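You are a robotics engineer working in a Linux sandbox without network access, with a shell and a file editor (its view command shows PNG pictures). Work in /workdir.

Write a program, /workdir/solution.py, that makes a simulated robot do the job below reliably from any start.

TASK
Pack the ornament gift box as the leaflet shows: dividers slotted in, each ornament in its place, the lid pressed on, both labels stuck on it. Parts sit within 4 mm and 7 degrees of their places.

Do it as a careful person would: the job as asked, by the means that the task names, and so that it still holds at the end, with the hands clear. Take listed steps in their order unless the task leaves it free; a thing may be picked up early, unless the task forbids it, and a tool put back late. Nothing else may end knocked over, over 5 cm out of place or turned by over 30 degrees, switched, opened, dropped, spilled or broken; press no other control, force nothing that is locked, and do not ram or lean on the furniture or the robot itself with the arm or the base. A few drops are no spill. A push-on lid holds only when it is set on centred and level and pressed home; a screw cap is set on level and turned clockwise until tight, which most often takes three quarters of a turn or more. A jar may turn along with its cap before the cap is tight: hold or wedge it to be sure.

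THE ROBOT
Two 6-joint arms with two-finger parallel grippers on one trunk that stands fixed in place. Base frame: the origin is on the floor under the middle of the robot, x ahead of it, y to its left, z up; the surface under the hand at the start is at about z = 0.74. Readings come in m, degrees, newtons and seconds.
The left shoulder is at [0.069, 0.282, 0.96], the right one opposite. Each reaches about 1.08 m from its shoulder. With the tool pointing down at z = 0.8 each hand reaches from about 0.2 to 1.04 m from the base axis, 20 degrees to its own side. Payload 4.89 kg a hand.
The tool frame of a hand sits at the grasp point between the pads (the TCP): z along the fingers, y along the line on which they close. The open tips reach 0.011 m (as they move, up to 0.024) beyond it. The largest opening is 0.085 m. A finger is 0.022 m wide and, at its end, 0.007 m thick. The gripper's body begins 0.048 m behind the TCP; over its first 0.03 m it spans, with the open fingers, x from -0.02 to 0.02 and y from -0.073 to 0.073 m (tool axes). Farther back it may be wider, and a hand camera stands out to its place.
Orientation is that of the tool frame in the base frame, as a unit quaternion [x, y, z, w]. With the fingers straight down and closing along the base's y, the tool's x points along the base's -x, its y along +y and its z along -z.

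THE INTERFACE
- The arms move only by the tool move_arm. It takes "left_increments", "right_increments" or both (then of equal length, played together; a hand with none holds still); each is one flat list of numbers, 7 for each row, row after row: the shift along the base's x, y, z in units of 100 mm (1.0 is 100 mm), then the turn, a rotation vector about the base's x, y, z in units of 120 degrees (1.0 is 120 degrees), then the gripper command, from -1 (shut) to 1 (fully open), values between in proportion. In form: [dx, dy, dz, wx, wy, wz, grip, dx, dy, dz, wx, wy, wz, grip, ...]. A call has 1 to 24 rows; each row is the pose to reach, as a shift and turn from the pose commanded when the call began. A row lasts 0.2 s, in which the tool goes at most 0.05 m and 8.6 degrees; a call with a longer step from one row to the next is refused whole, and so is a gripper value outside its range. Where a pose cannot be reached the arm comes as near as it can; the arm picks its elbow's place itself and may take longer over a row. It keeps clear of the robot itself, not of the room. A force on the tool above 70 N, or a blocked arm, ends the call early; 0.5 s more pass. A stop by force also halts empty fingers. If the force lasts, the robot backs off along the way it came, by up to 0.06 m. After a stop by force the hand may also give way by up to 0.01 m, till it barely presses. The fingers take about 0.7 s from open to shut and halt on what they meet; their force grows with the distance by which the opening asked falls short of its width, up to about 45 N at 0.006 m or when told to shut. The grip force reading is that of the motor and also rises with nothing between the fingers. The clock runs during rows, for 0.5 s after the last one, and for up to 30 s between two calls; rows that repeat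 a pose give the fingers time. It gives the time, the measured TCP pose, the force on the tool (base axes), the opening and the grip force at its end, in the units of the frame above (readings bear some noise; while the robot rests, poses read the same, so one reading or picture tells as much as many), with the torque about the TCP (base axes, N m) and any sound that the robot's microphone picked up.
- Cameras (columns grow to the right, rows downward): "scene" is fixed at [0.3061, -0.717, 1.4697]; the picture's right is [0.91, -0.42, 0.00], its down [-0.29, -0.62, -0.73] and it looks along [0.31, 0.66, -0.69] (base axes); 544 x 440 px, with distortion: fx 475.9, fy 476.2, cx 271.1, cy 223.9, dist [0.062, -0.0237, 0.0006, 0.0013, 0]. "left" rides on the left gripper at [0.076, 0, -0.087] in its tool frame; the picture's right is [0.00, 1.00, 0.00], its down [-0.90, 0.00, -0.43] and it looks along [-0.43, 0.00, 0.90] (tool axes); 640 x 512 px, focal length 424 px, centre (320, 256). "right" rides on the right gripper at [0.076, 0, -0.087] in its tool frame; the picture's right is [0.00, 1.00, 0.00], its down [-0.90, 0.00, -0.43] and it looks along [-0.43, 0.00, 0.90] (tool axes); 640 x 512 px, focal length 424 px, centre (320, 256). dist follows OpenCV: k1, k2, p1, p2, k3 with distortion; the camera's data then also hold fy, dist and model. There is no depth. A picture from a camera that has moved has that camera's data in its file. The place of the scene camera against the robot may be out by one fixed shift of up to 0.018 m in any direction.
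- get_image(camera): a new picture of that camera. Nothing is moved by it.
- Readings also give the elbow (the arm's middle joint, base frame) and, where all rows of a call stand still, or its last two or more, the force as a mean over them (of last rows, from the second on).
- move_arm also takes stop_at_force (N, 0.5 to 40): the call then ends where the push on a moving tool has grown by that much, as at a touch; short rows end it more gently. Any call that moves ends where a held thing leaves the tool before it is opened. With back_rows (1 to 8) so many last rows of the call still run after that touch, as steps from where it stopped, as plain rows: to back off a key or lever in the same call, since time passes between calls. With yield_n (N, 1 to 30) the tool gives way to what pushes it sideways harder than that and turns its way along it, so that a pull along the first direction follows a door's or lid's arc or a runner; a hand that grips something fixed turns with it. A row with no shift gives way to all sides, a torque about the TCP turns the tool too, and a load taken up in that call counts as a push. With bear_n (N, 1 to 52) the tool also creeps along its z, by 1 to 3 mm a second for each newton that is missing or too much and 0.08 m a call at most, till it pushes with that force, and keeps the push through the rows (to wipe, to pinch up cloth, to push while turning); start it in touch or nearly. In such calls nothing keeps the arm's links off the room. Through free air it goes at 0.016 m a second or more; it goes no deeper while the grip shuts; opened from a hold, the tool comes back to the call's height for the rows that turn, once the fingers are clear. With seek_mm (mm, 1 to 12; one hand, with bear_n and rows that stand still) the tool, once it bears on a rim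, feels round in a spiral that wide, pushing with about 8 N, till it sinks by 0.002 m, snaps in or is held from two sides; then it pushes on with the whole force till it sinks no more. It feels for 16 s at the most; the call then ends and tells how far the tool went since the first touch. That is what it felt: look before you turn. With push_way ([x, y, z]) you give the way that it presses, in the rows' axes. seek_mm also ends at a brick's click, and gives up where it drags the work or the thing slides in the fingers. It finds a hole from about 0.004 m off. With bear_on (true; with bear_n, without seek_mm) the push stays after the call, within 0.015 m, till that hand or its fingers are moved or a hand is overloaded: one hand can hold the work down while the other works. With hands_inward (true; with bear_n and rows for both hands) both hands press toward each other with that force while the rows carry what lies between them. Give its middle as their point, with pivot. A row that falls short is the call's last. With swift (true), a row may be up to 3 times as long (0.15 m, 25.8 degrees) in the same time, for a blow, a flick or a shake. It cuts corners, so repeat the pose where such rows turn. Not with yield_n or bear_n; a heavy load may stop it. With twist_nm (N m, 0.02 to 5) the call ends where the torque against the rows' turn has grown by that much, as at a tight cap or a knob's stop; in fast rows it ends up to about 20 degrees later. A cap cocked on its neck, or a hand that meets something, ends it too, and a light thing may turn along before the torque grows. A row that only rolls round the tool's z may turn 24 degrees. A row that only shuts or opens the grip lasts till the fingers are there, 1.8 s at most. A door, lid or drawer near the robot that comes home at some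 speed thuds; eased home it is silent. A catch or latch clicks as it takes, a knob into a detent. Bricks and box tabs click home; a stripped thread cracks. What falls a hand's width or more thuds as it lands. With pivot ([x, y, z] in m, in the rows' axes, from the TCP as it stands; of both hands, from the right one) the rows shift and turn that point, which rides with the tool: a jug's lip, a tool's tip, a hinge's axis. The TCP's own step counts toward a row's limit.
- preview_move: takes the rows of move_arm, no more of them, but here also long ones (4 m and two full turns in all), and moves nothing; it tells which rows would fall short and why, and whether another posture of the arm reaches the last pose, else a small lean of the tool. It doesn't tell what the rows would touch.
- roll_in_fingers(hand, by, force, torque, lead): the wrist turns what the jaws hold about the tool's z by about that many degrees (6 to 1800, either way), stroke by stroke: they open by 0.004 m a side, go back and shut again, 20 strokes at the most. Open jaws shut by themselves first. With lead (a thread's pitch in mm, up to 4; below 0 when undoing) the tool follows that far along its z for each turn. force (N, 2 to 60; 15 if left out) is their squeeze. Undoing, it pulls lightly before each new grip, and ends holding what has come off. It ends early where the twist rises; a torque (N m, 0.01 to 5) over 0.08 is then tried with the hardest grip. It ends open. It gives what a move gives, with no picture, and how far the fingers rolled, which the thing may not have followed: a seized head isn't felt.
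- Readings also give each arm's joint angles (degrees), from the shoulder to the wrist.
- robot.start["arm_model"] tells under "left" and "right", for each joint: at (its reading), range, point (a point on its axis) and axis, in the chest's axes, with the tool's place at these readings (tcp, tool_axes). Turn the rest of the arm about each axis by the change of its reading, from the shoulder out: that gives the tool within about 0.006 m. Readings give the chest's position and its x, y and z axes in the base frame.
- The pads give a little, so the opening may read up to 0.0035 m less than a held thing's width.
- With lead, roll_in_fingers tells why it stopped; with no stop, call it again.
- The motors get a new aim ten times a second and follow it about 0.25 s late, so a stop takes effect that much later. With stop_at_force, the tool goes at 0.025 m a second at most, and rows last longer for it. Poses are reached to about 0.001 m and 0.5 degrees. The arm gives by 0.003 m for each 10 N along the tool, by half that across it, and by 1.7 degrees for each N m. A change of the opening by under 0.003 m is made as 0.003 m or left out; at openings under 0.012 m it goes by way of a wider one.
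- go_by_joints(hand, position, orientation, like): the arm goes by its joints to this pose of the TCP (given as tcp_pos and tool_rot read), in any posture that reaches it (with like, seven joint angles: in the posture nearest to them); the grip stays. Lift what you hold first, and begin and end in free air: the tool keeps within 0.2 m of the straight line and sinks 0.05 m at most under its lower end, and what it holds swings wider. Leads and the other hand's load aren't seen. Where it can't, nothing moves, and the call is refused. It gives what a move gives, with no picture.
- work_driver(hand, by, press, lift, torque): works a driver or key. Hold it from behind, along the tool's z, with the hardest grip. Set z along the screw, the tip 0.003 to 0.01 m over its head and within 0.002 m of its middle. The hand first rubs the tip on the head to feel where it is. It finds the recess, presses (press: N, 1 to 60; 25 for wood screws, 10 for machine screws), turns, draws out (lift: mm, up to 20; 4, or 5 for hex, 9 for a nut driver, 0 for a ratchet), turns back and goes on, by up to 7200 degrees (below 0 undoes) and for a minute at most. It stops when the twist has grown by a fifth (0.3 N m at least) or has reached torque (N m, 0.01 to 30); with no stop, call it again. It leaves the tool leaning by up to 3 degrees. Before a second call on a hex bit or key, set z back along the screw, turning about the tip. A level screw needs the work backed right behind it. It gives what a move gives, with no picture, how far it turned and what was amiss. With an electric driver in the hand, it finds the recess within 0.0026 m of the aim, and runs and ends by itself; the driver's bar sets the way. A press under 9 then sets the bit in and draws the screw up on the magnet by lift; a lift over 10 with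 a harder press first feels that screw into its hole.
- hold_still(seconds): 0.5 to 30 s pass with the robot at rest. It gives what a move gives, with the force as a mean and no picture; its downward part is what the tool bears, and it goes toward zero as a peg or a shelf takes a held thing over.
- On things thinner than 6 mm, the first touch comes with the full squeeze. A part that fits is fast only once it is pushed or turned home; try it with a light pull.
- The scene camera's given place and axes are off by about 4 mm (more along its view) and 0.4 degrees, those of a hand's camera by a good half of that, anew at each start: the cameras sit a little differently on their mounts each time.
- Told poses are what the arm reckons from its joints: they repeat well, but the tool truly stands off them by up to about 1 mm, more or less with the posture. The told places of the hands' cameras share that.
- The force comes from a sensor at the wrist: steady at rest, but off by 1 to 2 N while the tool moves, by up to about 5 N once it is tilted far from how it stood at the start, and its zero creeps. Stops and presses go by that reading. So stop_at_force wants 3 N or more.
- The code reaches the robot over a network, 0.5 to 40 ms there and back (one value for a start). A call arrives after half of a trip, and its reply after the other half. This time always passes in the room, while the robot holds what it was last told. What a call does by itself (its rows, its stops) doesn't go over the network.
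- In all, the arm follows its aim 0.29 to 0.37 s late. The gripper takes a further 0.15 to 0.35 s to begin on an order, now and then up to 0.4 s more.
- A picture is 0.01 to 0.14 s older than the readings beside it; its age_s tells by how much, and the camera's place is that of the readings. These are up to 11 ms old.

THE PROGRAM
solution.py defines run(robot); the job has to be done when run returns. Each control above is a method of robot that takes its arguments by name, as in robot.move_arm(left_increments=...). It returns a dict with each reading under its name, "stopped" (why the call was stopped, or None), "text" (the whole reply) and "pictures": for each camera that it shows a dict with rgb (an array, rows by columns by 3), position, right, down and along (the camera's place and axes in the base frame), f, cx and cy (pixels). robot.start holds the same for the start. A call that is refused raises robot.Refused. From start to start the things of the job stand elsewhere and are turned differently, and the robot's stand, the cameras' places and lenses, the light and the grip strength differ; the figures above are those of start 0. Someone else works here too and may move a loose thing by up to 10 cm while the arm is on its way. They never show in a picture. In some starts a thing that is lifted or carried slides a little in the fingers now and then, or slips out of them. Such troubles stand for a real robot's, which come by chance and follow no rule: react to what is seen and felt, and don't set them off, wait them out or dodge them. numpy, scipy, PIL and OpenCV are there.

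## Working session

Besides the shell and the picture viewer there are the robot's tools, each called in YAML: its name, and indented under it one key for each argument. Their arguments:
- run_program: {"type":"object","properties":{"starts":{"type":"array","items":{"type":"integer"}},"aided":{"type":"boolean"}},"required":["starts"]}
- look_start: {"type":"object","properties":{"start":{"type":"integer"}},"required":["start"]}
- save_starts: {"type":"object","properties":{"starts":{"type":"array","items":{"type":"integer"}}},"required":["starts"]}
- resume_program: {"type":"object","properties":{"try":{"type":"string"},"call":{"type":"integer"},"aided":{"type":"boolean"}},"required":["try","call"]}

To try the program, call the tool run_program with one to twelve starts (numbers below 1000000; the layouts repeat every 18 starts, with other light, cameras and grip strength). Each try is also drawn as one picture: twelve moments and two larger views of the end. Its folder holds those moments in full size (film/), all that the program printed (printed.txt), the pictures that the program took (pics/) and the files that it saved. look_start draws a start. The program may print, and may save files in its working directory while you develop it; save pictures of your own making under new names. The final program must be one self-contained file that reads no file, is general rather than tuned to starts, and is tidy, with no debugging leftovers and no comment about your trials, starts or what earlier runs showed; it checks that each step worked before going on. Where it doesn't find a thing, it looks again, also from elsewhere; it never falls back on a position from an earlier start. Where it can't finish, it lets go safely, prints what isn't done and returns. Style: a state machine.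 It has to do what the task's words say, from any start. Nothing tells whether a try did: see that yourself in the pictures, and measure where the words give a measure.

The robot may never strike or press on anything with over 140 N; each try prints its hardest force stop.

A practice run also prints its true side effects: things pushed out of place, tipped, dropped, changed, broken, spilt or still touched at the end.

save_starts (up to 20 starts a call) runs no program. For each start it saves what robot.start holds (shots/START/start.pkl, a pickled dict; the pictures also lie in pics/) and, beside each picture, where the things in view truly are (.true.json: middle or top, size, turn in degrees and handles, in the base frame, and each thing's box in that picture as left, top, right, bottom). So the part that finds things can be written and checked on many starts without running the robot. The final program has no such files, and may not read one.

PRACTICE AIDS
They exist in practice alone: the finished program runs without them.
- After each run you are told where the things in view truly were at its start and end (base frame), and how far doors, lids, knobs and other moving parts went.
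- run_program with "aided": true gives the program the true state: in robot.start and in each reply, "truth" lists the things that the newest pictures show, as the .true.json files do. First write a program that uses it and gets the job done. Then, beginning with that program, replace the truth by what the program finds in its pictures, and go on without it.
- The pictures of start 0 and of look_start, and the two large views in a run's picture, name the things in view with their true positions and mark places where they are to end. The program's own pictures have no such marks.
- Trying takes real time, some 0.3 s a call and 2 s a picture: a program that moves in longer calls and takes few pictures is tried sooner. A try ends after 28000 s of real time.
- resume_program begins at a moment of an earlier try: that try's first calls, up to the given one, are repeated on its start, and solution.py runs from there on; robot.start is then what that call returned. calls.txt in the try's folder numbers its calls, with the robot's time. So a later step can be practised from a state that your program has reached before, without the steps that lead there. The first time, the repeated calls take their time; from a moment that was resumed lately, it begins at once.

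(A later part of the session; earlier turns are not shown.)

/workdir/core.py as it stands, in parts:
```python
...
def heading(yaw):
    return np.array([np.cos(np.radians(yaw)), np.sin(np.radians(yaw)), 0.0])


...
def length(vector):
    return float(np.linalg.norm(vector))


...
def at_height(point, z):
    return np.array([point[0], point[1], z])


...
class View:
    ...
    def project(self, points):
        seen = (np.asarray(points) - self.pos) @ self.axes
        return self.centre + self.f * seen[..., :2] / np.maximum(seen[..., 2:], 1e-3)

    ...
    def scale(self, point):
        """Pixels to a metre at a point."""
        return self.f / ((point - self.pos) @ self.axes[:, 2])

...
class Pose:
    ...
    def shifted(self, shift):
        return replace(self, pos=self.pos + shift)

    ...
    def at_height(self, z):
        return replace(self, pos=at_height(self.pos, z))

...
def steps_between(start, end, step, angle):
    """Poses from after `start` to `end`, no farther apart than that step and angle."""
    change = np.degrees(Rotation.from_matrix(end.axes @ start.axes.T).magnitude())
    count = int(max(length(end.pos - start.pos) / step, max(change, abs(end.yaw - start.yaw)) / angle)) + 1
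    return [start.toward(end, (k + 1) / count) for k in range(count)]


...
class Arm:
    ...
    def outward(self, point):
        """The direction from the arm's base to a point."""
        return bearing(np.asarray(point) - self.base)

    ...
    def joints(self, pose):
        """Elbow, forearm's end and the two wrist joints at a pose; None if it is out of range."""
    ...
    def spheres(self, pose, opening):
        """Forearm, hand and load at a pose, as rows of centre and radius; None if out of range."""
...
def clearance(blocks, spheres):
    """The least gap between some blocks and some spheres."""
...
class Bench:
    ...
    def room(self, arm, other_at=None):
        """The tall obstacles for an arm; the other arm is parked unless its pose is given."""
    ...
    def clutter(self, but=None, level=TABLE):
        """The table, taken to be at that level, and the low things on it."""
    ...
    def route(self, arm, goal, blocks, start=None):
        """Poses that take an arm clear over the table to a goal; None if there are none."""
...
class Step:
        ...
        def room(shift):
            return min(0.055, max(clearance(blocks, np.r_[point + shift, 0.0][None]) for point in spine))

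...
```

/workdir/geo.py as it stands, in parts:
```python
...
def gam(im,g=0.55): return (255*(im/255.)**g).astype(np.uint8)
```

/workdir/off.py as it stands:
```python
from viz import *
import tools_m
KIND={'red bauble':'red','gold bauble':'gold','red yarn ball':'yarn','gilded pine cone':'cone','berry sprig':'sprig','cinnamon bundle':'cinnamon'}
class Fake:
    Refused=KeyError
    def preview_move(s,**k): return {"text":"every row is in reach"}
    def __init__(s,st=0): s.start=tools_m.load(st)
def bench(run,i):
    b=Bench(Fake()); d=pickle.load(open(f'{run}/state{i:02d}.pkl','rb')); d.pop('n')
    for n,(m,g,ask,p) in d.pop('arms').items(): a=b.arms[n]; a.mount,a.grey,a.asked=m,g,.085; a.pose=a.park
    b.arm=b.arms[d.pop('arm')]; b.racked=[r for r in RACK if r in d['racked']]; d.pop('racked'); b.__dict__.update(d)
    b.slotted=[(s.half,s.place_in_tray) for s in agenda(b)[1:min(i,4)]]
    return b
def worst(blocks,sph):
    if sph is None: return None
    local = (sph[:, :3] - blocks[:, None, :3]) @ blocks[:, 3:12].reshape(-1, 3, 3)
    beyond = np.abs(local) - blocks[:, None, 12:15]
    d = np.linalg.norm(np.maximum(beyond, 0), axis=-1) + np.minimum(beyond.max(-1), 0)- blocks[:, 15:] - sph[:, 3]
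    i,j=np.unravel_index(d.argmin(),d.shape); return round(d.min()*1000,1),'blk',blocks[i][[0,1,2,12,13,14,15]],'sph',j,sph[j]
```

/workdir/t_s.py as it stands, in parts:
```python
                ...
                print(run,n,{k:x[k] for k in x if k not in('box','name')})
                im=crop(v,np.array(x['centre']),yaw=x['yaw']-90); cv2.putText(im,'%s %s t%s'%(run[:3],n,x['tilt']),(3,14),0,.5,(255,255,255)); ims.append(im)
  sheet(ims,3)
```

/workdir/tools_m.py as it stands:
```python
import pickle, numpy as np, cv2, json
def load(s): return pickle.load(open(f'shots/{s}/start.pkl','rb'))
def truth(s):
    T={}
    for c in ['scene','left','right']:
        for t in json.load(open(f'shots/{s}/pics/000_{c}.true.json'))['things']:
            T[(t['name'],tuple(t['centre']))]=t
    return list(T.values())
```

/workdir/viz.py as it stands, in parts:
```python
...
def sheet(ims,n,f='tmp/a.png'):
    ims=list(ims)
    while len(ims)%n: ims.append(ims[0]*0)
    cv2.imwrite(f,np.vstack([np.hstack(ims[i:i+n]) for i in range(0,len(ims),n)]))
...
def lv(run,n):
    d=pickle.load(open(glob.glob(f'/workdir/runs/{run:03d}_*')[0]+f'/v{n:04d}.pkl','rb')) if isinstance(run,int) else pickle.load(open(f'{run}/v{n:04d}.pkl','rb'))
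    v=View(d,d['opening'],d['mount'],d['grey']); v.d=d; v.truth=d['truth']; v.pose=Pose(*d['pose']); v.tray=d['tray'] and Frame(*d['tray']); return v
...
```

run_program:
  starts: [55,56,57,60,63,66]
  aided: true

```text
start 55: the program ran to its end; ended at 556 s after 271 calls; force stops 0; side effects: none; picture: runs/087_start55/film.png
truly, at the start (base frame, m): large kraft tray middle [0.718, -0.04, 0.762], turned -91.0 degrees; long divider middle [0.84, -0.054, 0.764], turned -100.0 degrees; short divider middle [0.874, -0.06, 0.764], turned -100.0 degrees; short divider middle [0.907, -0.066, 0.764], turned -100.0 degrees; red bauble middle [0.585, 0.425, 0.76], turned -40.0 degrees; red bauble middle [0.57, 0.105, 0.76], turned -2.0 degrees; gold bauble middle [0.462, 0.294, 0.76], turned -93.0 degrees; gold bauble middle [0.675, 0.185, 0.764], turned -102.0 degrees; red yarn ball middle [0.593, -0.073, 0.756], turned -86.0 degrees; red yarn ball middle [0.571, 0.207, 0.756], turned 78.0 degrees; gilded pine cone middle [0.773, 0.32, 0.759], turned 180.0 degrees; gilded pine cone middle [0.773, 0.2, 0.759], turned 0.0 degrees; berry sprig middle [0.856, 0.285, 0.758], turned 148.0 degrees; cinnamon bundle middle [0.903, 0.152, 0.756], turned -95.0 degrees; berry sprig middle [1.008, 0.29, 0.754], turned 35.0 degrees; cinnamon bundle middle [0.813, 0.462, 0.752], turned 32.0 degrees
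truly, at the end (base frame, m): large kraft tray middle [0.715, -0.042, 0.762], turned -92.0 degrees; long divider middle [0.715, -0.041, 0.762], turned -92.0 degrees; short divider middle [0.717, 0.016, 0.762], turned 178.0 degrees; short divider middle [0.714, -0.098, 0.762], turned 179.0 degrees; red bauble middle [0.585, 0.425, 0.76], turned -40.0 degrees; red bauble middle [0.57, 0.105, 0.76], turned -2.0 degrees; gold bauble middle [0.708, 0.154, 0.764], turned -103.0 degrees; red yarn ball middle [0.742, 0.04, 0.76], turned -147.0 degrees; red yarn ball middle [0.687, -0.123, 0.76], turned 23.0 degrees; gilded pine cone middle [0.737, -0.126, 0.76], turned -3.0 degrees; gilded pine cone middle [0.693, 0.044, 0.76], turned 179.0 degrees; berry sprig middle [0.856, 0.285, 0.758], turned 148.0 degrees; cinnamon bundle middle [0.903, 0.152, 0.756], turned -95.0 degrees; berry sprig middle [1.008, 0.29, 0.754], turned 35.0 degrees; cinnamon bundle middle [0.813, 0.462, 0.752], turned 32.0 degrees; striped price label middle [0.588, -0.228, 0.78], turned -16.0 degrees
second red bauble (the left arm has no free way); the first cinnamon bundle (the left arm has no free way); the second cinnamon bundle (the left arm has no free way); the first berry sprig (the left arm has no free way); the second berry sprig (the left arm has no free way); the lid (the left arm has no free way); the price label (not begun); the caution label (not begun)
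calls 271 pics 54 t 555.7

start 56: the program ran to its end; ended at 1734 s after 749 calls; force stops 0; side effects: none; picture: runs/087_start56/film.png
truly, at the start (base frame, m): large kraft tray middle [0.46, 0.019, 0.762], turned 175.0 degrees; long divider middle [0.673, -0.016, 0.764], turned -73.0 degrees; short divider middle [0.705, -0.006, 0.764], turned -73.0 degrees; short divider middle [0.738, 0.003, 0.764], turned -73.0 degrees; red bauble middle [0.395, 0.298, 0.76], turned -24.0 degrees; red bauble middle [0.645, 0.492, 0.756], turned 125.0 degrees; gold bauble middle [0.338, 0.161, 0.76], turned -31.0 degrees; gold bauble middle [0.508, 0.212, 0.764], turned 23.0 degrees; red yarn ball middle [0.727, 0.388, 0.76], turned 85.0 degrees; red yarn ball middle [0.717, 0.463, 0.756], turned 27.0 degrees; gilded pine cone middle [0.623, 0.37, 0.759], turned 180.0 degrees; gilded pine cone middle [0.623, 0.25, 0.759], turned 0.0 degrees; berry sprig middle [0.812, 0.305, 0.754], turned -7.0 degrees; cinnamon bundle middle [0.437, 0.448, 0.752], turned -158.0 degrees; berry sprig middle [0.678, 0.248, 0.758], turned 0.0 degrees; cinnamon bundle middle [0.741, 0.188, 0.756], turned 81.0 degrees
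truly, at the end (base frame, m): large kraft tray middle [0.472, 0.003, 0.762], turned 172.0 degrees; long divider middle [0.473, 0.002, 0.762], turned 172.0 degrees; short divider middle [0.416, 0.011, 0.762], turned -103.0 degrees; short divider middle [0.53, -0.006, 0.762], turned -109.0 degrees; red bauble middle [0.375, -0.045, 0.763], turned -10.0 degrees; red bauble middle [0.572, 0.044, 0.763], turned 42.0 degrees; gold bauble middle [0.392, 0.076, 0.763], turned -83.0 degrees; gold bauble middle [0.551, -0.071, 0.762], turned -117.0 degrees; red yarn ball middle [0.395, 0.038, 0.76], turned 76.0 degrees; red yarn ball middle [0.55, -0.034, 0.76], turned 29.0 degrees; gilded pine cone middle [0.56, 0.014, 0.76], turned 68.0 degrees; gilded pine cone middle [0.383, -0.009, 0.758], turned -109.0 degrees; berry sprig middle [0.399, 0.204, 0.754], turned -165.0 degrees; cinnamon bundle middle [0.483, 0.067, 0.756], turned 172.0 degrees; berry sprig middle [0.487, 0.027, 0.759], turned 96.0 degrees; cinnamon bundle middle [0.455, -0.053, 0.756], turned 168.0 degrees
Not done: the first berry sprig (the tray was not where it had been); the second berry sprig (no arm can take it)
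calls 749 pics 142 t 1734.1

start 57: the program ran to its end; ended at 1681 s after 781 calls; force stops 0; side effects: none; picture: runs/087_start57/film.png
truly, at the start (base frame, m): large kraft tray middle [0.437, -0.062, 0.762], turned 95.0 degrees; long divider middle [0.659, -0.07, 0.764], turned -90.0 degrees; short divider middle [0.693, -0.07, 0.764], turned -90.0 degrees; short divider middle [0.727, -0.07, 0.764], turned -90.0 degrees; red bauble middle [0.377, 0.151, 0.76], turned 170.0 degrees; red bauble middle [0.598, 0.032, 0.76], turned -106.0 degrees; gold bauble middle [0.73, 0.046, 0.76], turned -179.0 degrees; gold bauble middle [0.74, 0.16, 0.764], turned 3.0 degrees; red yarn ball middle [0.427, 0.336, 0.756], turned -38.0 degrees; red yarn ball middle [0.718, 0.253, 0.76], turned -147.0 degrees; gilded pine cone middle [0.623, 0.32, 0.759], turned 180.0 degrees; gilded pine cone middle [0.623, 0.2, 0.759], turned 0.0 degrees; berry sprig middle [0.654, 0.407, 0.757], turned -150.0 degrees; cinnamon bundle middle [0.79, 0.402, 0.754], turned 58.0 degrees; berry sprig middle [0.524, 0.389, 0.758], turned -22.0 degrees; cinnamon bundle middle [0.876, 0.25, 0.752], turned -34.0 degrees
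truly, at the end (base frame, m): large kraft tray middle [0.441, -0.066, 0.762], turned 94.0 degrees; long divider middle [0.441, -0.066, 0.762], turned -86.0 degrees; short divider middle [0.438, -0.009, 0.762], turned -176.0 degrees; short divider middle [0.445, -0.124, 0.762], turned -176.0 degrees; red bauble middle [0.505, -0.15, 0.763], turned -46.0 degrees; red bauble middle [0.38, 0.018, 0.763], turned -143.0 degrees; gold bauble middle [0.498, 0.02, 0.76], turned 45.0 degrees; gold bauble middle [0.396, -0.159, 0.762], turned -171.0 degrees; red yarn ball middle [0.456, 0.021, 0.76], turned -73.0 degrees; red yarn ball middle [0.382, -0.103, 0.76], turned -18.0 degrees; gilded pine cone middle [0.413, 0.016, 0.76], turned -175.0 degrees; gilded pine cone middle [0.465, -0.146, 0.758], turned 1.0 degrees; berry sprig middle [0.462, -0.065, 0.758], turned 4.0 degrees; cinnamon bundle middle [0.502, -0.064, 0.756], turned -86.0 degrees; berry sprig middle [0.419, -0.068, 0.758], turned -177.0 degrees; cinnamon bundle middle [0.393, 0.14, 0.752], turned -87.0 degrees
Not done: the second pine cone (it seems to be 5 mm and 4 degrees off its place); the second yarn ball (test drop 0.94); the first gold bauble (it seems to be 7 mm and 0 degrees off its place); the first cinnamon bundle (it met something on the way down)
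calls 781 pics 166 t 1681.1

start 60: the program ran to its end; ended at 1541 s after 709 calls; force stops 0; side effects: none; picture: runs/087_start60/film.png
truly, at the start (base frame, m): large kraft tray middle [0.63, -0.041, 0.762], turned -10.0 degrees; long divider middle [0.838, -0.016, 0.764], turned -90.0 degrees; short divider middle [0.872, -0.016, 0.764], turned -90.0 degrees; short divider middle [0.906, -0.016, 0.764], turned -90.0 degrees; red bauble middle [0.571, 0.378, 0.76], turned 68.0 degrees; red bauble middle [0.657, 0.098, 0.76], turned 83.0 degrees; gold bauble middle [0.706, 0.23, 0.764], turned -105.0 degrees; gold bauble middle [0.502, 0.184, 0.76], turned -94.0 degrees; red yarn ball middle [0.761, 0.09, 0.756], turned -51.0 degrees; red yarn ball middle [0.559, 0.272, 0.756], turned -1.0 degrees; gilded pine cone middle [0.773, 0.32, 0.759], turned 180.0 degrees; gilded pine cone middle [0.773, 0.2, 0.759], turned 0.0 degrees; berry sprig middle [0.858, 0.456, 0.754], turned -62.0 degrees; cinnamon bundle middle [0.842, 0.33, 0.756], turned -92.0 degrees; berry sprig middle [0.828, 0.198, 0.758], turned 0.0 degrees; cinnamon bundle middle [0.993, 0.295, 0.752], turned 132.0 degrees
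truly, at the end (base frame, m): large kraft tray middle [0.649, -0.045, 0.762], turned -10.0 degrees; long divider middle [0.649, -0.045, 0.762], turned 170.0 degrees; short divider middle [0.592, -0.035, 0.762], turned -100.0 degrees; short divider middle [0.706, -0.055, 0.762], turned -99.0 degrees; red bauble middle [0.746, -0.008, 0.76], turned 10.0 degrees; red bauble middle [0.553, -0.089, 0.763], turned 67.0 degrees; gold bauble middle [0.725, -0.119, 0.763], turned 108.0 degrees; gold bauble middle [0.571, 0.029, 0.763], turned -51.0 degrees; red yarn ball middle [0.567, -0.006, 0.76], turned -37.0 degrees; red yarn ball middle [0.728, -0.085, 0.76], turned 40.0 degrees; gilded pine cone middle [0.733, -0.037, 0.76], turned 83.0 degrees; gilded pine cone middle [0.566, -0.051, 0.759], turned 41.0 degrees; berry sprig middle [0.858, 0.456, 0.754], turned -62.0 degrees; cinnamon bundle middle [0.637, -0.105, 0.756], turned -10.0 degrees; berry sprig middle [0.513, -0.002, 0.755], turned 0.0 degrees; cinnamon bundle middle [0.658, 0.014, 0.756], turned 171.0 degrees
Not done: the first pine cone (it seems to be 7 mm and 6 degrees off its place); the first berry sprig (no arm can take it); the second berry sprig (no arm can take it)
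calls 709 pics 143 t 1541.2

start 63: the program ran to its end; ended at 1423 s after 708 calls; force stops 0; side effects: none; picture: runs/087_start63/film.png
truly, at the start (base frame, m): large kraft tray middle [0.579, -0.052, 0.762], turned 3.0 degrees; long divider middle [0.774, -0.123, 0.764], turned -108.0 degrees; short divider middle [0.806, -0.133, 0.764], turned -108.0 degrees; short divider middle [0.839, -0.143, 0.764], turned -108.0 degrees; red bauble middle [0.586, 0.366, 0.764], turned -52.0 degrees; red bauble middle [0.85, 0.432, 0.76], turned -161.0 degrees; gold bauble middle [0.624, 0.152, 0.76], turned 83.0 degrees; gold bauble middle [0.496, 0.169, 0.76], turned -129.0 degrees; red yarn ball middle [0.748, 0.091, 0.756], turned -80.0 degrees; red yarn ball middle [0.589, 0.167, 0.76], turned -90.0 degrees; gilded pine cone middle [0.723, 0.32, 0.759], turned 180.0 degrees; gilded pine cone middle [0.723, 0.2, 0.759], turned 0.0 degrees; berry sprig middle [0.914, 0.316, 0.754], turned -24.0 degrees; cinnamon bundle middle [0.787, 0.323, 0.756], turned -74.0 degrees; berry sprig middle [0.778, 0.198, 0.758], turned 0.0 degrees; cinnamon bundle middle [0.837, 0.197, 0.756], turned -90.0 degrees
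truly, at the end (base frame, m): large kraft tray middle [0.583, -0.055, 0.762], turned 3.0 degrees; long divider middle [0.584, -0.055, 0.762], turned -177.0 degrees; short divider middle [0.641, -0.052, 0.762], turned -87.0 degrees; short divider middle [0.526, -0.058, 0.762], turned -87.0 degrees; red bauble middle [0.665, 0.01, 0.763], turned 120.0 degrees; red bauble middle [0.501, -0.12, 0.763], turned 52.0 degrees; gold bauble middle [0.492, 0.0, 0.763], turned 106.0 degrees; gold bauble middle [0.673, -0.11, 0.763], turned 87.0 degrees; red yarn ball middle [0.497, -0.036, 0.76], turned -174.0 degrees; red yarn ball middle [0.668, -0.075, 0.76], turned -62.0 degrees; gilded pine cone middle [0.666, -0.026, 0.76], turned 92.0 degrees; gilded pine cone middle [0.499, -0.084, 0.76], turned -85.0 degrees; berry sprig middle [0.925, 0.316, 0.754], turned -10.0 degrees; cinnamon bundle middle [0.585, -0.116, 0.756], turned 2.0 degrees; berry sprig middle [0.807, 0.197, 0.759], turned -3.0 degrees; cinnamon bundle middle [0.578, 0.005, 0.756], turned 4.0 degrees
Not done: the first berry sprig (test drop 0.21); the second berry sprig (it was not found)
calls 708 pics 133 t 1422.6

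start 66: the program ran to its end; ended at 1952 s after 723 calls; force stops 0; side effects: none; picture: runs/087_start66/film.png
truly, at the start (base frame, m): large kraft tray middle [0.553, -0.073, 0.762], turned 82.0 degrees; long divider middle [0.753, -0.077, 0.764], turned -57.0 degrees; short divider middle [0.781, -0.059, 0.764], turned -57.0 degrees; short divider middle [0.81, -0.04, 0.764], turned -57.0 degrees; red bauble middle [0.799, 0.216, 0.764], turned -15.0 degrees; red bauble middle [0.663, 0.16, 0.764], turned -114.0 degrees; gold bauble middle [0.492, 0.35, 0.76], turned 162.0 degrees; gold bauble middle [0.689, 0.097, 0.76], turned 99.0 degrees; red yarn ball middle [0.627, 0.083, 0.756], turned -54.0 degrees; red yarn ball middle [0.512, 0.086, 0.756], turned 105.0 degrees; gilded pine cone middle [0.723, 0.32, 0.759], turned 180.0 degrees; gilded pine cone middle [0.723, 0.2, 0.759], turned 0.0 degrees; berry sprig middle [0.821, 0.439, 0.754], turned -106.0 degrees; cinnamon bundle middle [0.933, 0.231, 0.752], turned -3.0 degrees; berry sprig middle [0.815, 0.142, 0.758], turned 103.0 degrees; cinnamon bundle middle [0.953, 0.317, 0.752], turned 2.0 degrees
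truly, at the end (base frame, m): large kraft tray middle [0.556, -0.073, 0.762], turned 81.0 degrees; long divider middle [0.556, -0.072, 0.762], turned 81.0 degrees; short divider middle [0.565, -0.016, 0.762], turned -8.0 degrees; short divider middle [0.547, -0.129, 0.762], turned -9.0 degrees; red bauble middle [0.603, -0.167, 0.763], turned -160.0 degrees; red bauble middle [0.51, 0.021, 0.763], turned 96.0 degrees; gold bauble middle [0.484, -0.147, 0.763], turned -106.0 degrees; gold bauble middle [0.628, 0.003, 0.763], turned -35.0 degrees; red yarn ball middle [0.518, -0.151, 0.76], turned -32.0 degrees; red yarn ball middle [0.592, 0.006, 0.76], turned 66.0 degrees; gilded pine cone middle [0.568, -0.159, 0.76], turned -10.0 degrees; gilded pine cone middle [0.543, 0.018, 0.759], turned -173.0 degrees; berry sprig middle [0.821, 0.439, 0.754], turned -106.0 degrees; cinnamon bundle middle [0.591, -0.041, 0.778], turned -9.0 degrees; berry sprig middle [0.822, 0.131, 0.755], turned -87.0 degrees; cinnamon bundle middle [0.953, 0.317, 0.752], turned 2.0 degrees
Not done: the first pine cone (the fingers met something beside it); the first cinnamon bundle (test drop 0.91); the second cinnamon bundle (it was not found); the first berry sprig (test drop 0.23); the second berry sprig (it was not found); the lid (it caught on the tray's rim); the price label (not begun); the caution label (not begun)
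calls 723 pics 174 t 1951.9
```

```bash
cd /workdir; python3 sm.py 087 | cut -c1-900; cat > dr.py <<'EOF'
import sys,re,glob
# dr.py RUN:start idx [maxlines]
run,st=sys.argv[1].split(':'); t=open('/workdir/runs/%03d_start%s/log.txt'%(int(run),st)).read()
for i in sys.argv[2].split(','):
  for blk in t.split('\n#'):
    if blk.lstrip('#').split()[0]==i:
        L=[re.sub(r' +',' ',re.sub(r' cpu \d+| trayerr \[[^]]*\]','',l))[:130] for l in blk.splitlines()]
        print('\n'.join(L[:int(sys.argv[3]) if len(sys.argv)>3 else 22]))
EOF
python3 dr.py 87:63 14 24; python3 dr.py 87:55 8 16
```

```text
087_start55 4:2,-0 F1 <test drop 0.03> | 5:0,0 | 6:-1,-2 | 7:2,0 R1 F1 <test drop 1.06> | 8:FAIL F5 <the left arm fell short> <the left arm has no free way>x4 | 9:FAIL F3 <the left arm has no free way>x3 | 10:FAIL F5 <the left arm has no free way>x5 | 11:FAIL F3 <the left arm has no free way>x3 | 12:FAIL F5 <the left arm has no free way>x5 <no arm can look there> | 13:FAIL F3 <the left arm has no free way>x3 | 14:FAIL F5 <the left arm has no free way>x4 <no arm can look there> | 15:FAIL F3 <the left arm has no free way>x3 | 16:FAIL F5 <the left arm has no free way>x6
087_start56 4:1,-1 y-10 C3 F1 <test drop 1.06> | 5:2,0 C2 | 6:1,1 LEFT1 | 7:2,0 F1 <test drop 0.28> LEFT1 | 8:2,-0 F1 <test drop 0.14> | 9:-0,-0 t54 | 10:2,-1 | 11:-1,-2 A1 F1 <test drop 0.05> | 12:-0,0 F1 <test drop 0.37> | 13:0,1 | 14:FAIL R1 U5 F6 <test drop 0.88> <the left arm fell short> <the fingers met nothing to press on> <no arm can take it>x2 <the tray was not where it had been> | 15:FAIL R4 U6 S1 F2 <no arm can take it> | 17:-0,1 | 18:1,1
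087_start57 4:0,-1 C2 F1 <test drop 0.85> | 5:3,-5 y-3 F1 | 6:0,0 | 7:FAIL F10 <test drop 0.94> | 8:-1,-5 t113 C2 F2 <test drop 0.82> | 9:-2,-1 | 10:1,0 | 11:-3,-2 A1 F1 <test drop 0.70> | 12:FAIL F1 <test drop 0.29> <it met something on the way down>x5 | 13:-0,1 | 14:0,1 C2 F1 <test drop 0.40> | 15:-0,-1 U1 C2 F1 <test drop 0.29> | 17:1,-1 | 18:1,0
087_start60 4:-3,-6 y141 A1 F5 <test drop 0.82> <the left arm stopped in row 3 (left hand):> <it has slipped out of the fingers> LEFT3 | 5:1,-0 C2 | 6:2,-0 | 7:-2,1 F1 <test drop 0.57> | 8:2,-1 F1 <test drop 0.49> | 9:-2,-0 | 10:0,-2 | 11:-2,-1 t93 F1 <test drop 0.98> | 12:0,1 t60 F1 <test drop 0.29> | 13:-1,-0 A1 | 14:FAIL A1 U6 F2 <test drop 0.65> <no arm can take it> | 15:FAIL U6 F5 <no arm can take it>x6 | 16:<the tray was not where it had been> | 17:2,1 | 18:1,-0
087_start63 4:1,-1 F1 <test drop 0.54> | 5:-1,-0 A1 C2 | 6:-0,1 | 7:-1,-1 A1 R1 F1 <test drop 0.76> | 8:2,-1 A1 <the left arm has no free way> | 9:-3,-2 t46 | 10:1,-2 | 11:-2,-1 F1 <test drop 0.35> | 12:-2,-0 F1 <test drop 0.34> | 13:-1,1 F1 | 14:FAIL U6 F1 <test drop 0.21> | 15:FAIL U6 | 17:-0,-1 | 18:1,-1
087_start66 4:FAIL F4 <test drop 0.11> <the left arm stopped in row 3 (left hand):> <the fingers met something beside it>x4 LEFT2 | 5:0,-0 | 6:-0,-3 | 7:1,0 F1 <test drop 0.27> | 8:2,-3 A1 F1 <test drop 0.55> | 9:-1,-1 | 10:1,-0 t60 | 11:-1,-0 A1 F1 <test drop 0.52> | 12:FAIL F10 <test drop 0.91> | 13:FAIL F10 | 14:FAIL U6 F1 <test drop 0.23> | 15:FAIL U6 | 16:FAIL F1 <the right arm stopped in row 1 (right hand> <it caught on the tray's rim>x5 LEFT2
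14 the first berry sprig @499 t=975
 find>pick @501
the first berry sprig: test drop 0.21
 recover>check @514
 check>find @514
 find>turn_up @516 DROPPED at [175.4 245.3 -25. ] e5.2 t109
 turn_up>find @520
 find>turn_up @522 DROPPED at [186.3 243.7 -25. ] e5.2 t71
 turn_up>find @526
 find>turn_up @528 DROPPED at [203.3 242.9 -25. ] e5.4 t71
 turn_up>find @532
 find>turn_up @534 DROPPED at [218.3 242.1 -25. ] e5.4 t71
 turn_up>find @538
 find>turn_up @540 DROPPED at [232.3 241.4 -25. ] e5.5 t71
 turn_up>find @544
 find>turn_up @546 DROPPED at [224.3 241.8 -25. ] e5.8 t109
 turn_up>find @550
 find>turn_up @552 DROPPED at [235.3 241.2 -25. ] e5.8 t71
8 the first gold bauble @255 t=532
 find>pick @257
the first gold bauble: the left arm fell short
 recover>check @270
 check>find @270
the first gold bauble: the left arm has no free way
 recover>check @271
 check>find @271
 find>search @271 DROPPED at [224.3 48.9 -20. ] e4.6 t0
the first gold bauble: the left arm has no free way
 recover>check @271
 check>find @271
 find>search @271 DROPPED at [224.3 48.9 -20. ] e4.6 t0
the first gold bauble: the left arm has no free way
 recover>check @271
 check>find @271
```

```bash
cd /workdir && awk '$1>=258 && $1<=271' runs/087_start55/moves.txt | cut -c1-130; python3 dr.py 87:63 8 12; python3 dr.py 87:60 4 40; python3 dr.py 87:66 4 30; python3 dr.py 87:56 4 20
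```

```text
258 l t540 [713.2 149.4 803.1] F [-0.4  0.2  1.8] T [ -90. -110.  -50.] w 85.1 rows 14 stop None 
260 l t542 [713.2 149.4 803.2] F [-0.6  0.3  1.8] T [ -80. -130.  -50.] w 51.3 rows 2 stop None 
261 l t542 [705.1 157.1 796.5] F [-0.4 -0.6  2.1] T [ -40. -140. -110.] w 51.3 rows 1 stop None 
262 l t545 [685.6 175.3 773.9] F [-0.2 -0.5  2.1] T [ -40. -110. -100.] w 51.3 rows 9 stop 6 
263 l t547 [685.6 175.2 773.9] F [ 0.  -0.2  1.9] T [-40. -80. -70.] w 34.8 rows 2 stop None 
264 l t548 [685.6 175.2 773.9] F [ 0.  -0.8  2.1] T [   0.  -80. -100.] w 34.8 rows 2 stop None 
265 l t549 [716.7 146.  809.3] F [-0.7  0.2  1.7] T [ -90. -120.  -80.] w 34.8 rows 5 stop None 
266 l t551 [716.7 146.2 809.3] F [-0.6  0.5  1.8] T [-120. -110.  -50.] w 46.9 rows 2 stop None 
267 l t552 [719.8 143.  814.8] F [-0.6  0.3  1.8] T [-100. -110.  -60.] w 46.9 rows 2 stop None 
268 l t553 [719.6 143.1 814.8] F [-0.7 -0.1  1.5] T [ -50. -100.  -90.] w 46.4 rows 2 stop None 
269 l t554 [719.7 142.1 815.5] F [0.1 0.1 1.7] T [-90. -40. -30.] w 46.9 rows 4 stop None 
270 l t554 [719.6 140.9 816.5] F [-0.3  0.   1.3] T [-40. -50. -60.] w 46.4 rows 5 stop None 
271 l t556 [720.  140.5 818.1] F [-0.7  0.1  1.7] T [ -60. -120.  -80.] w 46.4 rows 5 stop None 
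8 the first gold bauble @313 t=653
 find>pick @318
the first gold bauble: the left arm has no free way
 recover>place @327
 place>set_aside @327
 set_aside>find @332
 find>pick @334 DROPPED at [-72.6 226.9 -24. ] e1.2 t0
 pick>place @343 left lean 50 yaw -29 open 51 w 34.8 
 place>check @350
 check>done @352 err [ 0.3 -0. 0. ] TRUE [ 2.3 -0.7 0. ] tilt 52
4 the first pine cone @126 t=247
 find>pick @129
the first pine cone: test drop 0.82
 recover>check @143
 check>find @143
 find>pick @145 DROPPED at [ 35.6 -42.8 -24. ] e3.6 t90
 ! 156 stopped in row 3 (left hand): the held thing left the tool; the commanded pose is now the w 19.2
the first pine cone: the left arm stopped in row 3 (left hand): the held thing left the tool
 recover>check @159
 check>find @159
 find>pick @161 DROPPED at [ 35.5 -41.8 -25. ] e2.2 t90
 ! 169 stopped in row 3 (left hand): the held thing left the tool; the commanded pose is now the w 36.0
 pick>set_aside @170 left lean 22 yaw -154 open 39 w 26.7 ASIDE
the first pine cone: it has slipped out of the fingers
 recover>check @174
 check>find @174
 find>pick @176 DROPPED at [ 34.1 -40. -24. ] e3.3 t90
 pick>find @178 left lean 32 yaw -150 open 39 w 85.3 ASIDE
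 find>pick @180 DROPPED at [ 34.1 -40. -24. ] e3.3 t90
 pick>find @182 left lean 32 yaw -151 open 39 w 85.3 ASIDE
 find>pick @184 DROPPED at [ 34.1 -40. -24. ] e3.3 t90
 pick>set_aside @192 left lean 22 yaw -155 open 39 w 30.4 ASIDE
 set_aside>find @196
 find>pick @198 DROPPED at [222.4 4. -30. ] e5.1 t121
 pick>place @206 left lean 0 yaw -147 open 47 w 33.2 
 place>check @213
 check>done @215 err [ 4.4 -5.7 -6.2] TRUE [ -2.8 -5.5 141. ] tilt 90
4 the first pine cone @128 t=256
 find>pick @131
the first pine cone: test drop 0.11
 recover>check @145
 check>find @145
 find>pick @147 DROPPED at [267.6 -98.8 -26. ] e3.8 t121
 ! 156 stopped in row 3 (left hand): the held thing left the tool; the commanded pose is now the w 26.5
the first pine cone: the left arm stopped in row 3 (left hand): the held thing left the tool
 recover>check @159
 check>find @159
 find>pick @161 DROPPED at [ 265.9 -101. -27. ] e4.0 t119
 pick>find @164 left lean 40 yaw -14 open 39 w 85.3 ASIDE
 find>pick @166 DROPPED at [ 265.9 -101. -27. ] e3.6 t119
 pick>find @168 left lean 40 yaw -16 open 39 w 85.3 ASIDE
 find>pick @170 DROPPED at [ 265.9 -101. -27. ] e3.8 t119
 pick>place @178 left lean 0 yaw -116 open 47 w 33.7 
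 place>check @184
 check>correct @186 err [ 9.7 16.8 -19.2] TRUE [ 4.4 16.9 39. ] tilt 100
the first pine cone: the fingers met something beside it
 recover>check @189
 check>correct @191 err [ 9.5 16.6 -18.8] TRUE [ 4.5 15.9 34. ] tilt 98
the first pine cone: the fingers met something beside it
 recover>check @194
 check>correct @196 err [ 10.3 17. -22.3] TRUE [ 4.4 16.9 23. ] tilt 94
the first pine cone: the fingers met something beside it
 recover>check @199
 check>correct @201 err [ 10.7 16.7 -23.3] TRUE [ 4.4 16.9 11. ] tilt 90
the first pine cone: the fingers met something beside it
4 the first pine cone @125 t=248
 find>pick @128
the first pine cone: test drop 1.06
 recover>check @142
 check>find @142 TRUE [ 7. 5.2 -23. ] tilt 109
 find>check @144 DROPPED at [ 89.3 29.9 -26. ] e2.2 t109
 check>correct @146 err [ 6.2 4.9 -15.7] TRUE [ 7. 5.2 -23. ] tilt 109
 correct>check @154
 check>correct @156 err [4.3 8.2 1.1] TRUE [ 4.3 8.6 -11. ] tilt 119
 correct>check @164
 check>correct @166 err [0.7 7.4 1. ] TRUE [ 0.4 7.2 -11. ] tilt 119
 correct>check @170
 check>done @172 err [ 0.7 -0.5 -0.9] TRUE [ 1.3 -0.8 -10. ] tilt 119
```

```bash
cd /workdir && cat > t_c.py <<'EOF'
from viz import *
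import sys
def crop(v,c,half=.045,px=250):
    p=v.project(c); r=half*v.scale(c); g=np.linspace(-r,r,px); uv=(p+np.dstack(np.meshgrid(g,g))).astype(np.float32)
    return np.clip(cv2.remap(gam(v.rgb[:,:,::-1],0.7).astype(np.float32),uv[...,0],uv[...,1],cv2.INTER_CUBIC),0,255).astype(np.uint8)
ims=[]; key=sys.argv[1]; half=float(sys.argv[2])
for a in sys.argv[3:]:
    run,ns=a.split(':')
    for n in ns.split(','):
        v=lv('/workdir/runs/'+run,int(n)); xs=[x for x in v.truth if key in x['name']]
        x=min(xs,key=lambda x:length(v.project(np.array(x['centre']))-v.centre))
        print(run,n,x['centre'],x['size'],x['yaw'],x['tilt'],x.get('foot_top_z'))
        im=crop(v,np.array(x['centre']),half); cv2.putText(im,'%s %s t%s'%(run[9:],n,x['tilt']),(3,14),0,.5,(255,255,255)); ims.append(im)
sheet(ims,5)
EOF
python3 t_c.py cone .045 087_start60:129,145,198,215 087_start66:147,170,186,201 087_start56:144,172
```

```text
087_start60 129 [0.773, 0.2, 0.759] [0.032, 0.032, 0.038] 0.0 90 [0.738, 0.78]
087_start60 145 [0.601, 0.007, 0.76] [0.032, 0.032, 0.038] -66.0 90 [0.739, 0.781]
087_start60 198 [0.409, -0.008, 0.754] [0.032, 0.032, 0.038] -90.0 121 [0.725, 0.783]
087_start60 215 [0.546, -0.047, 0.76] [0.032, 0.032, 0.038] 41.0 90 [0.737, 0.782]
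087_start66 147 [0.684, 0.183, 0.758] [0.032, 0.032, 0.038] -164.0 121 [0.734, 0.782]
087_start66 170 [0.686, 0.181, 0.757] [0.032, 0.032, 0.038] -144.0 119 [0.73, 0.785]
087_start66 186 [0.526, 0.022, 0.759] [0.032, 0.032, 0.038] -149.0 100 [0.735, 0.783]
087_start66 201 [0.528, 0.021, 0.759] [0.032, 0.032, 0.038] -177.0 90 [0.738, 0.78]
087_start56 144 [0.365, -0.006, 0.758] [0.032, 0.032, 0.038] -118.0 109 [0.732, 0.784]
087_start56 172 [0.371, 0.005, 0.757] [0.032, 0.032, 0.038] -106.0 119 [0.73, 0.785]
```

View /workdir/tmp/a.png

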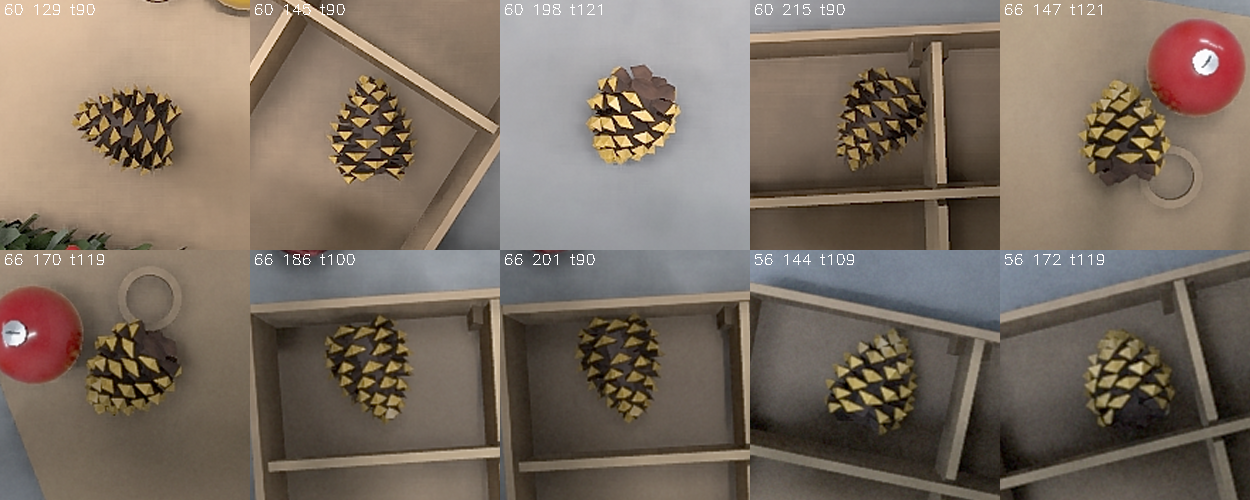

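```bash
cd /workdir; python3 - <<'EOF'
from off import *
R='runs/087_start55'; b=bench(R,8); v=lv(R,259); arm=b.arms['left']; p=v.pose; print(p.yaw,p.lean)
for pos in ((716.7,146,809.3),(720,140.5,818.1)):
    s=replace(p,pos=np.array(pos)/1000); arm.pose=s; arm.asked=.047
    blocks=np.vstack([b.room(arm),b.clutter()])
    print(worst(blocks,arm.spheres(s,.047)))
    for z,pull in ((CRUISE, 0), (CRUISE, 0.03), (CRUISE, 0.07), (0.95, 0), (0.95, 0.1), (1.03, 0.18)):
        top=s.at_height(z).shifted(-pull*heading(arm.outward(s.pos)))
        print(z,pull,[round(clearance(blocks,arm.spheres(q,.047))*1000) if arm.joints(q) else None for q in steps_between(s,top,.025,15)])
    j=arm.joints(s); print(j and length(j[1]-arm.base))
    print(b.route(arm,arm.park,blocks) is not None)
EOF
```

```text
-44.63641714010903 [-36.56   34.321   0.   ]
None
0.88 0 [None, None, None]
0.88 0.03 [47, 58, 70, 85]
0.88 0.07 [42, 49, 64, 82]
0.95 0 [None, None, None, None, None, None]
0.95 0.1 [46, 56, 72, 91, 112, 134, 156]
1.03 0.18 [44, 52, 67, 84, 104, 124, 146, 168, 190, 204, 198, 193]
None
True
None
0.88 0 [None, None, None]
0.88 0.03 [None, 71, 86]
0.88 0.07 [50, 55, 66, 81]
0.95 0 [None, None, None, None, None, None]
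0.95 0.1 [55, 64, 78, 95, 114, 134, 155]
1.03 0.18 [54, 61, 74, 90, 108, 128, 148, 169, 191, 206, 201, 196]
None
True
```

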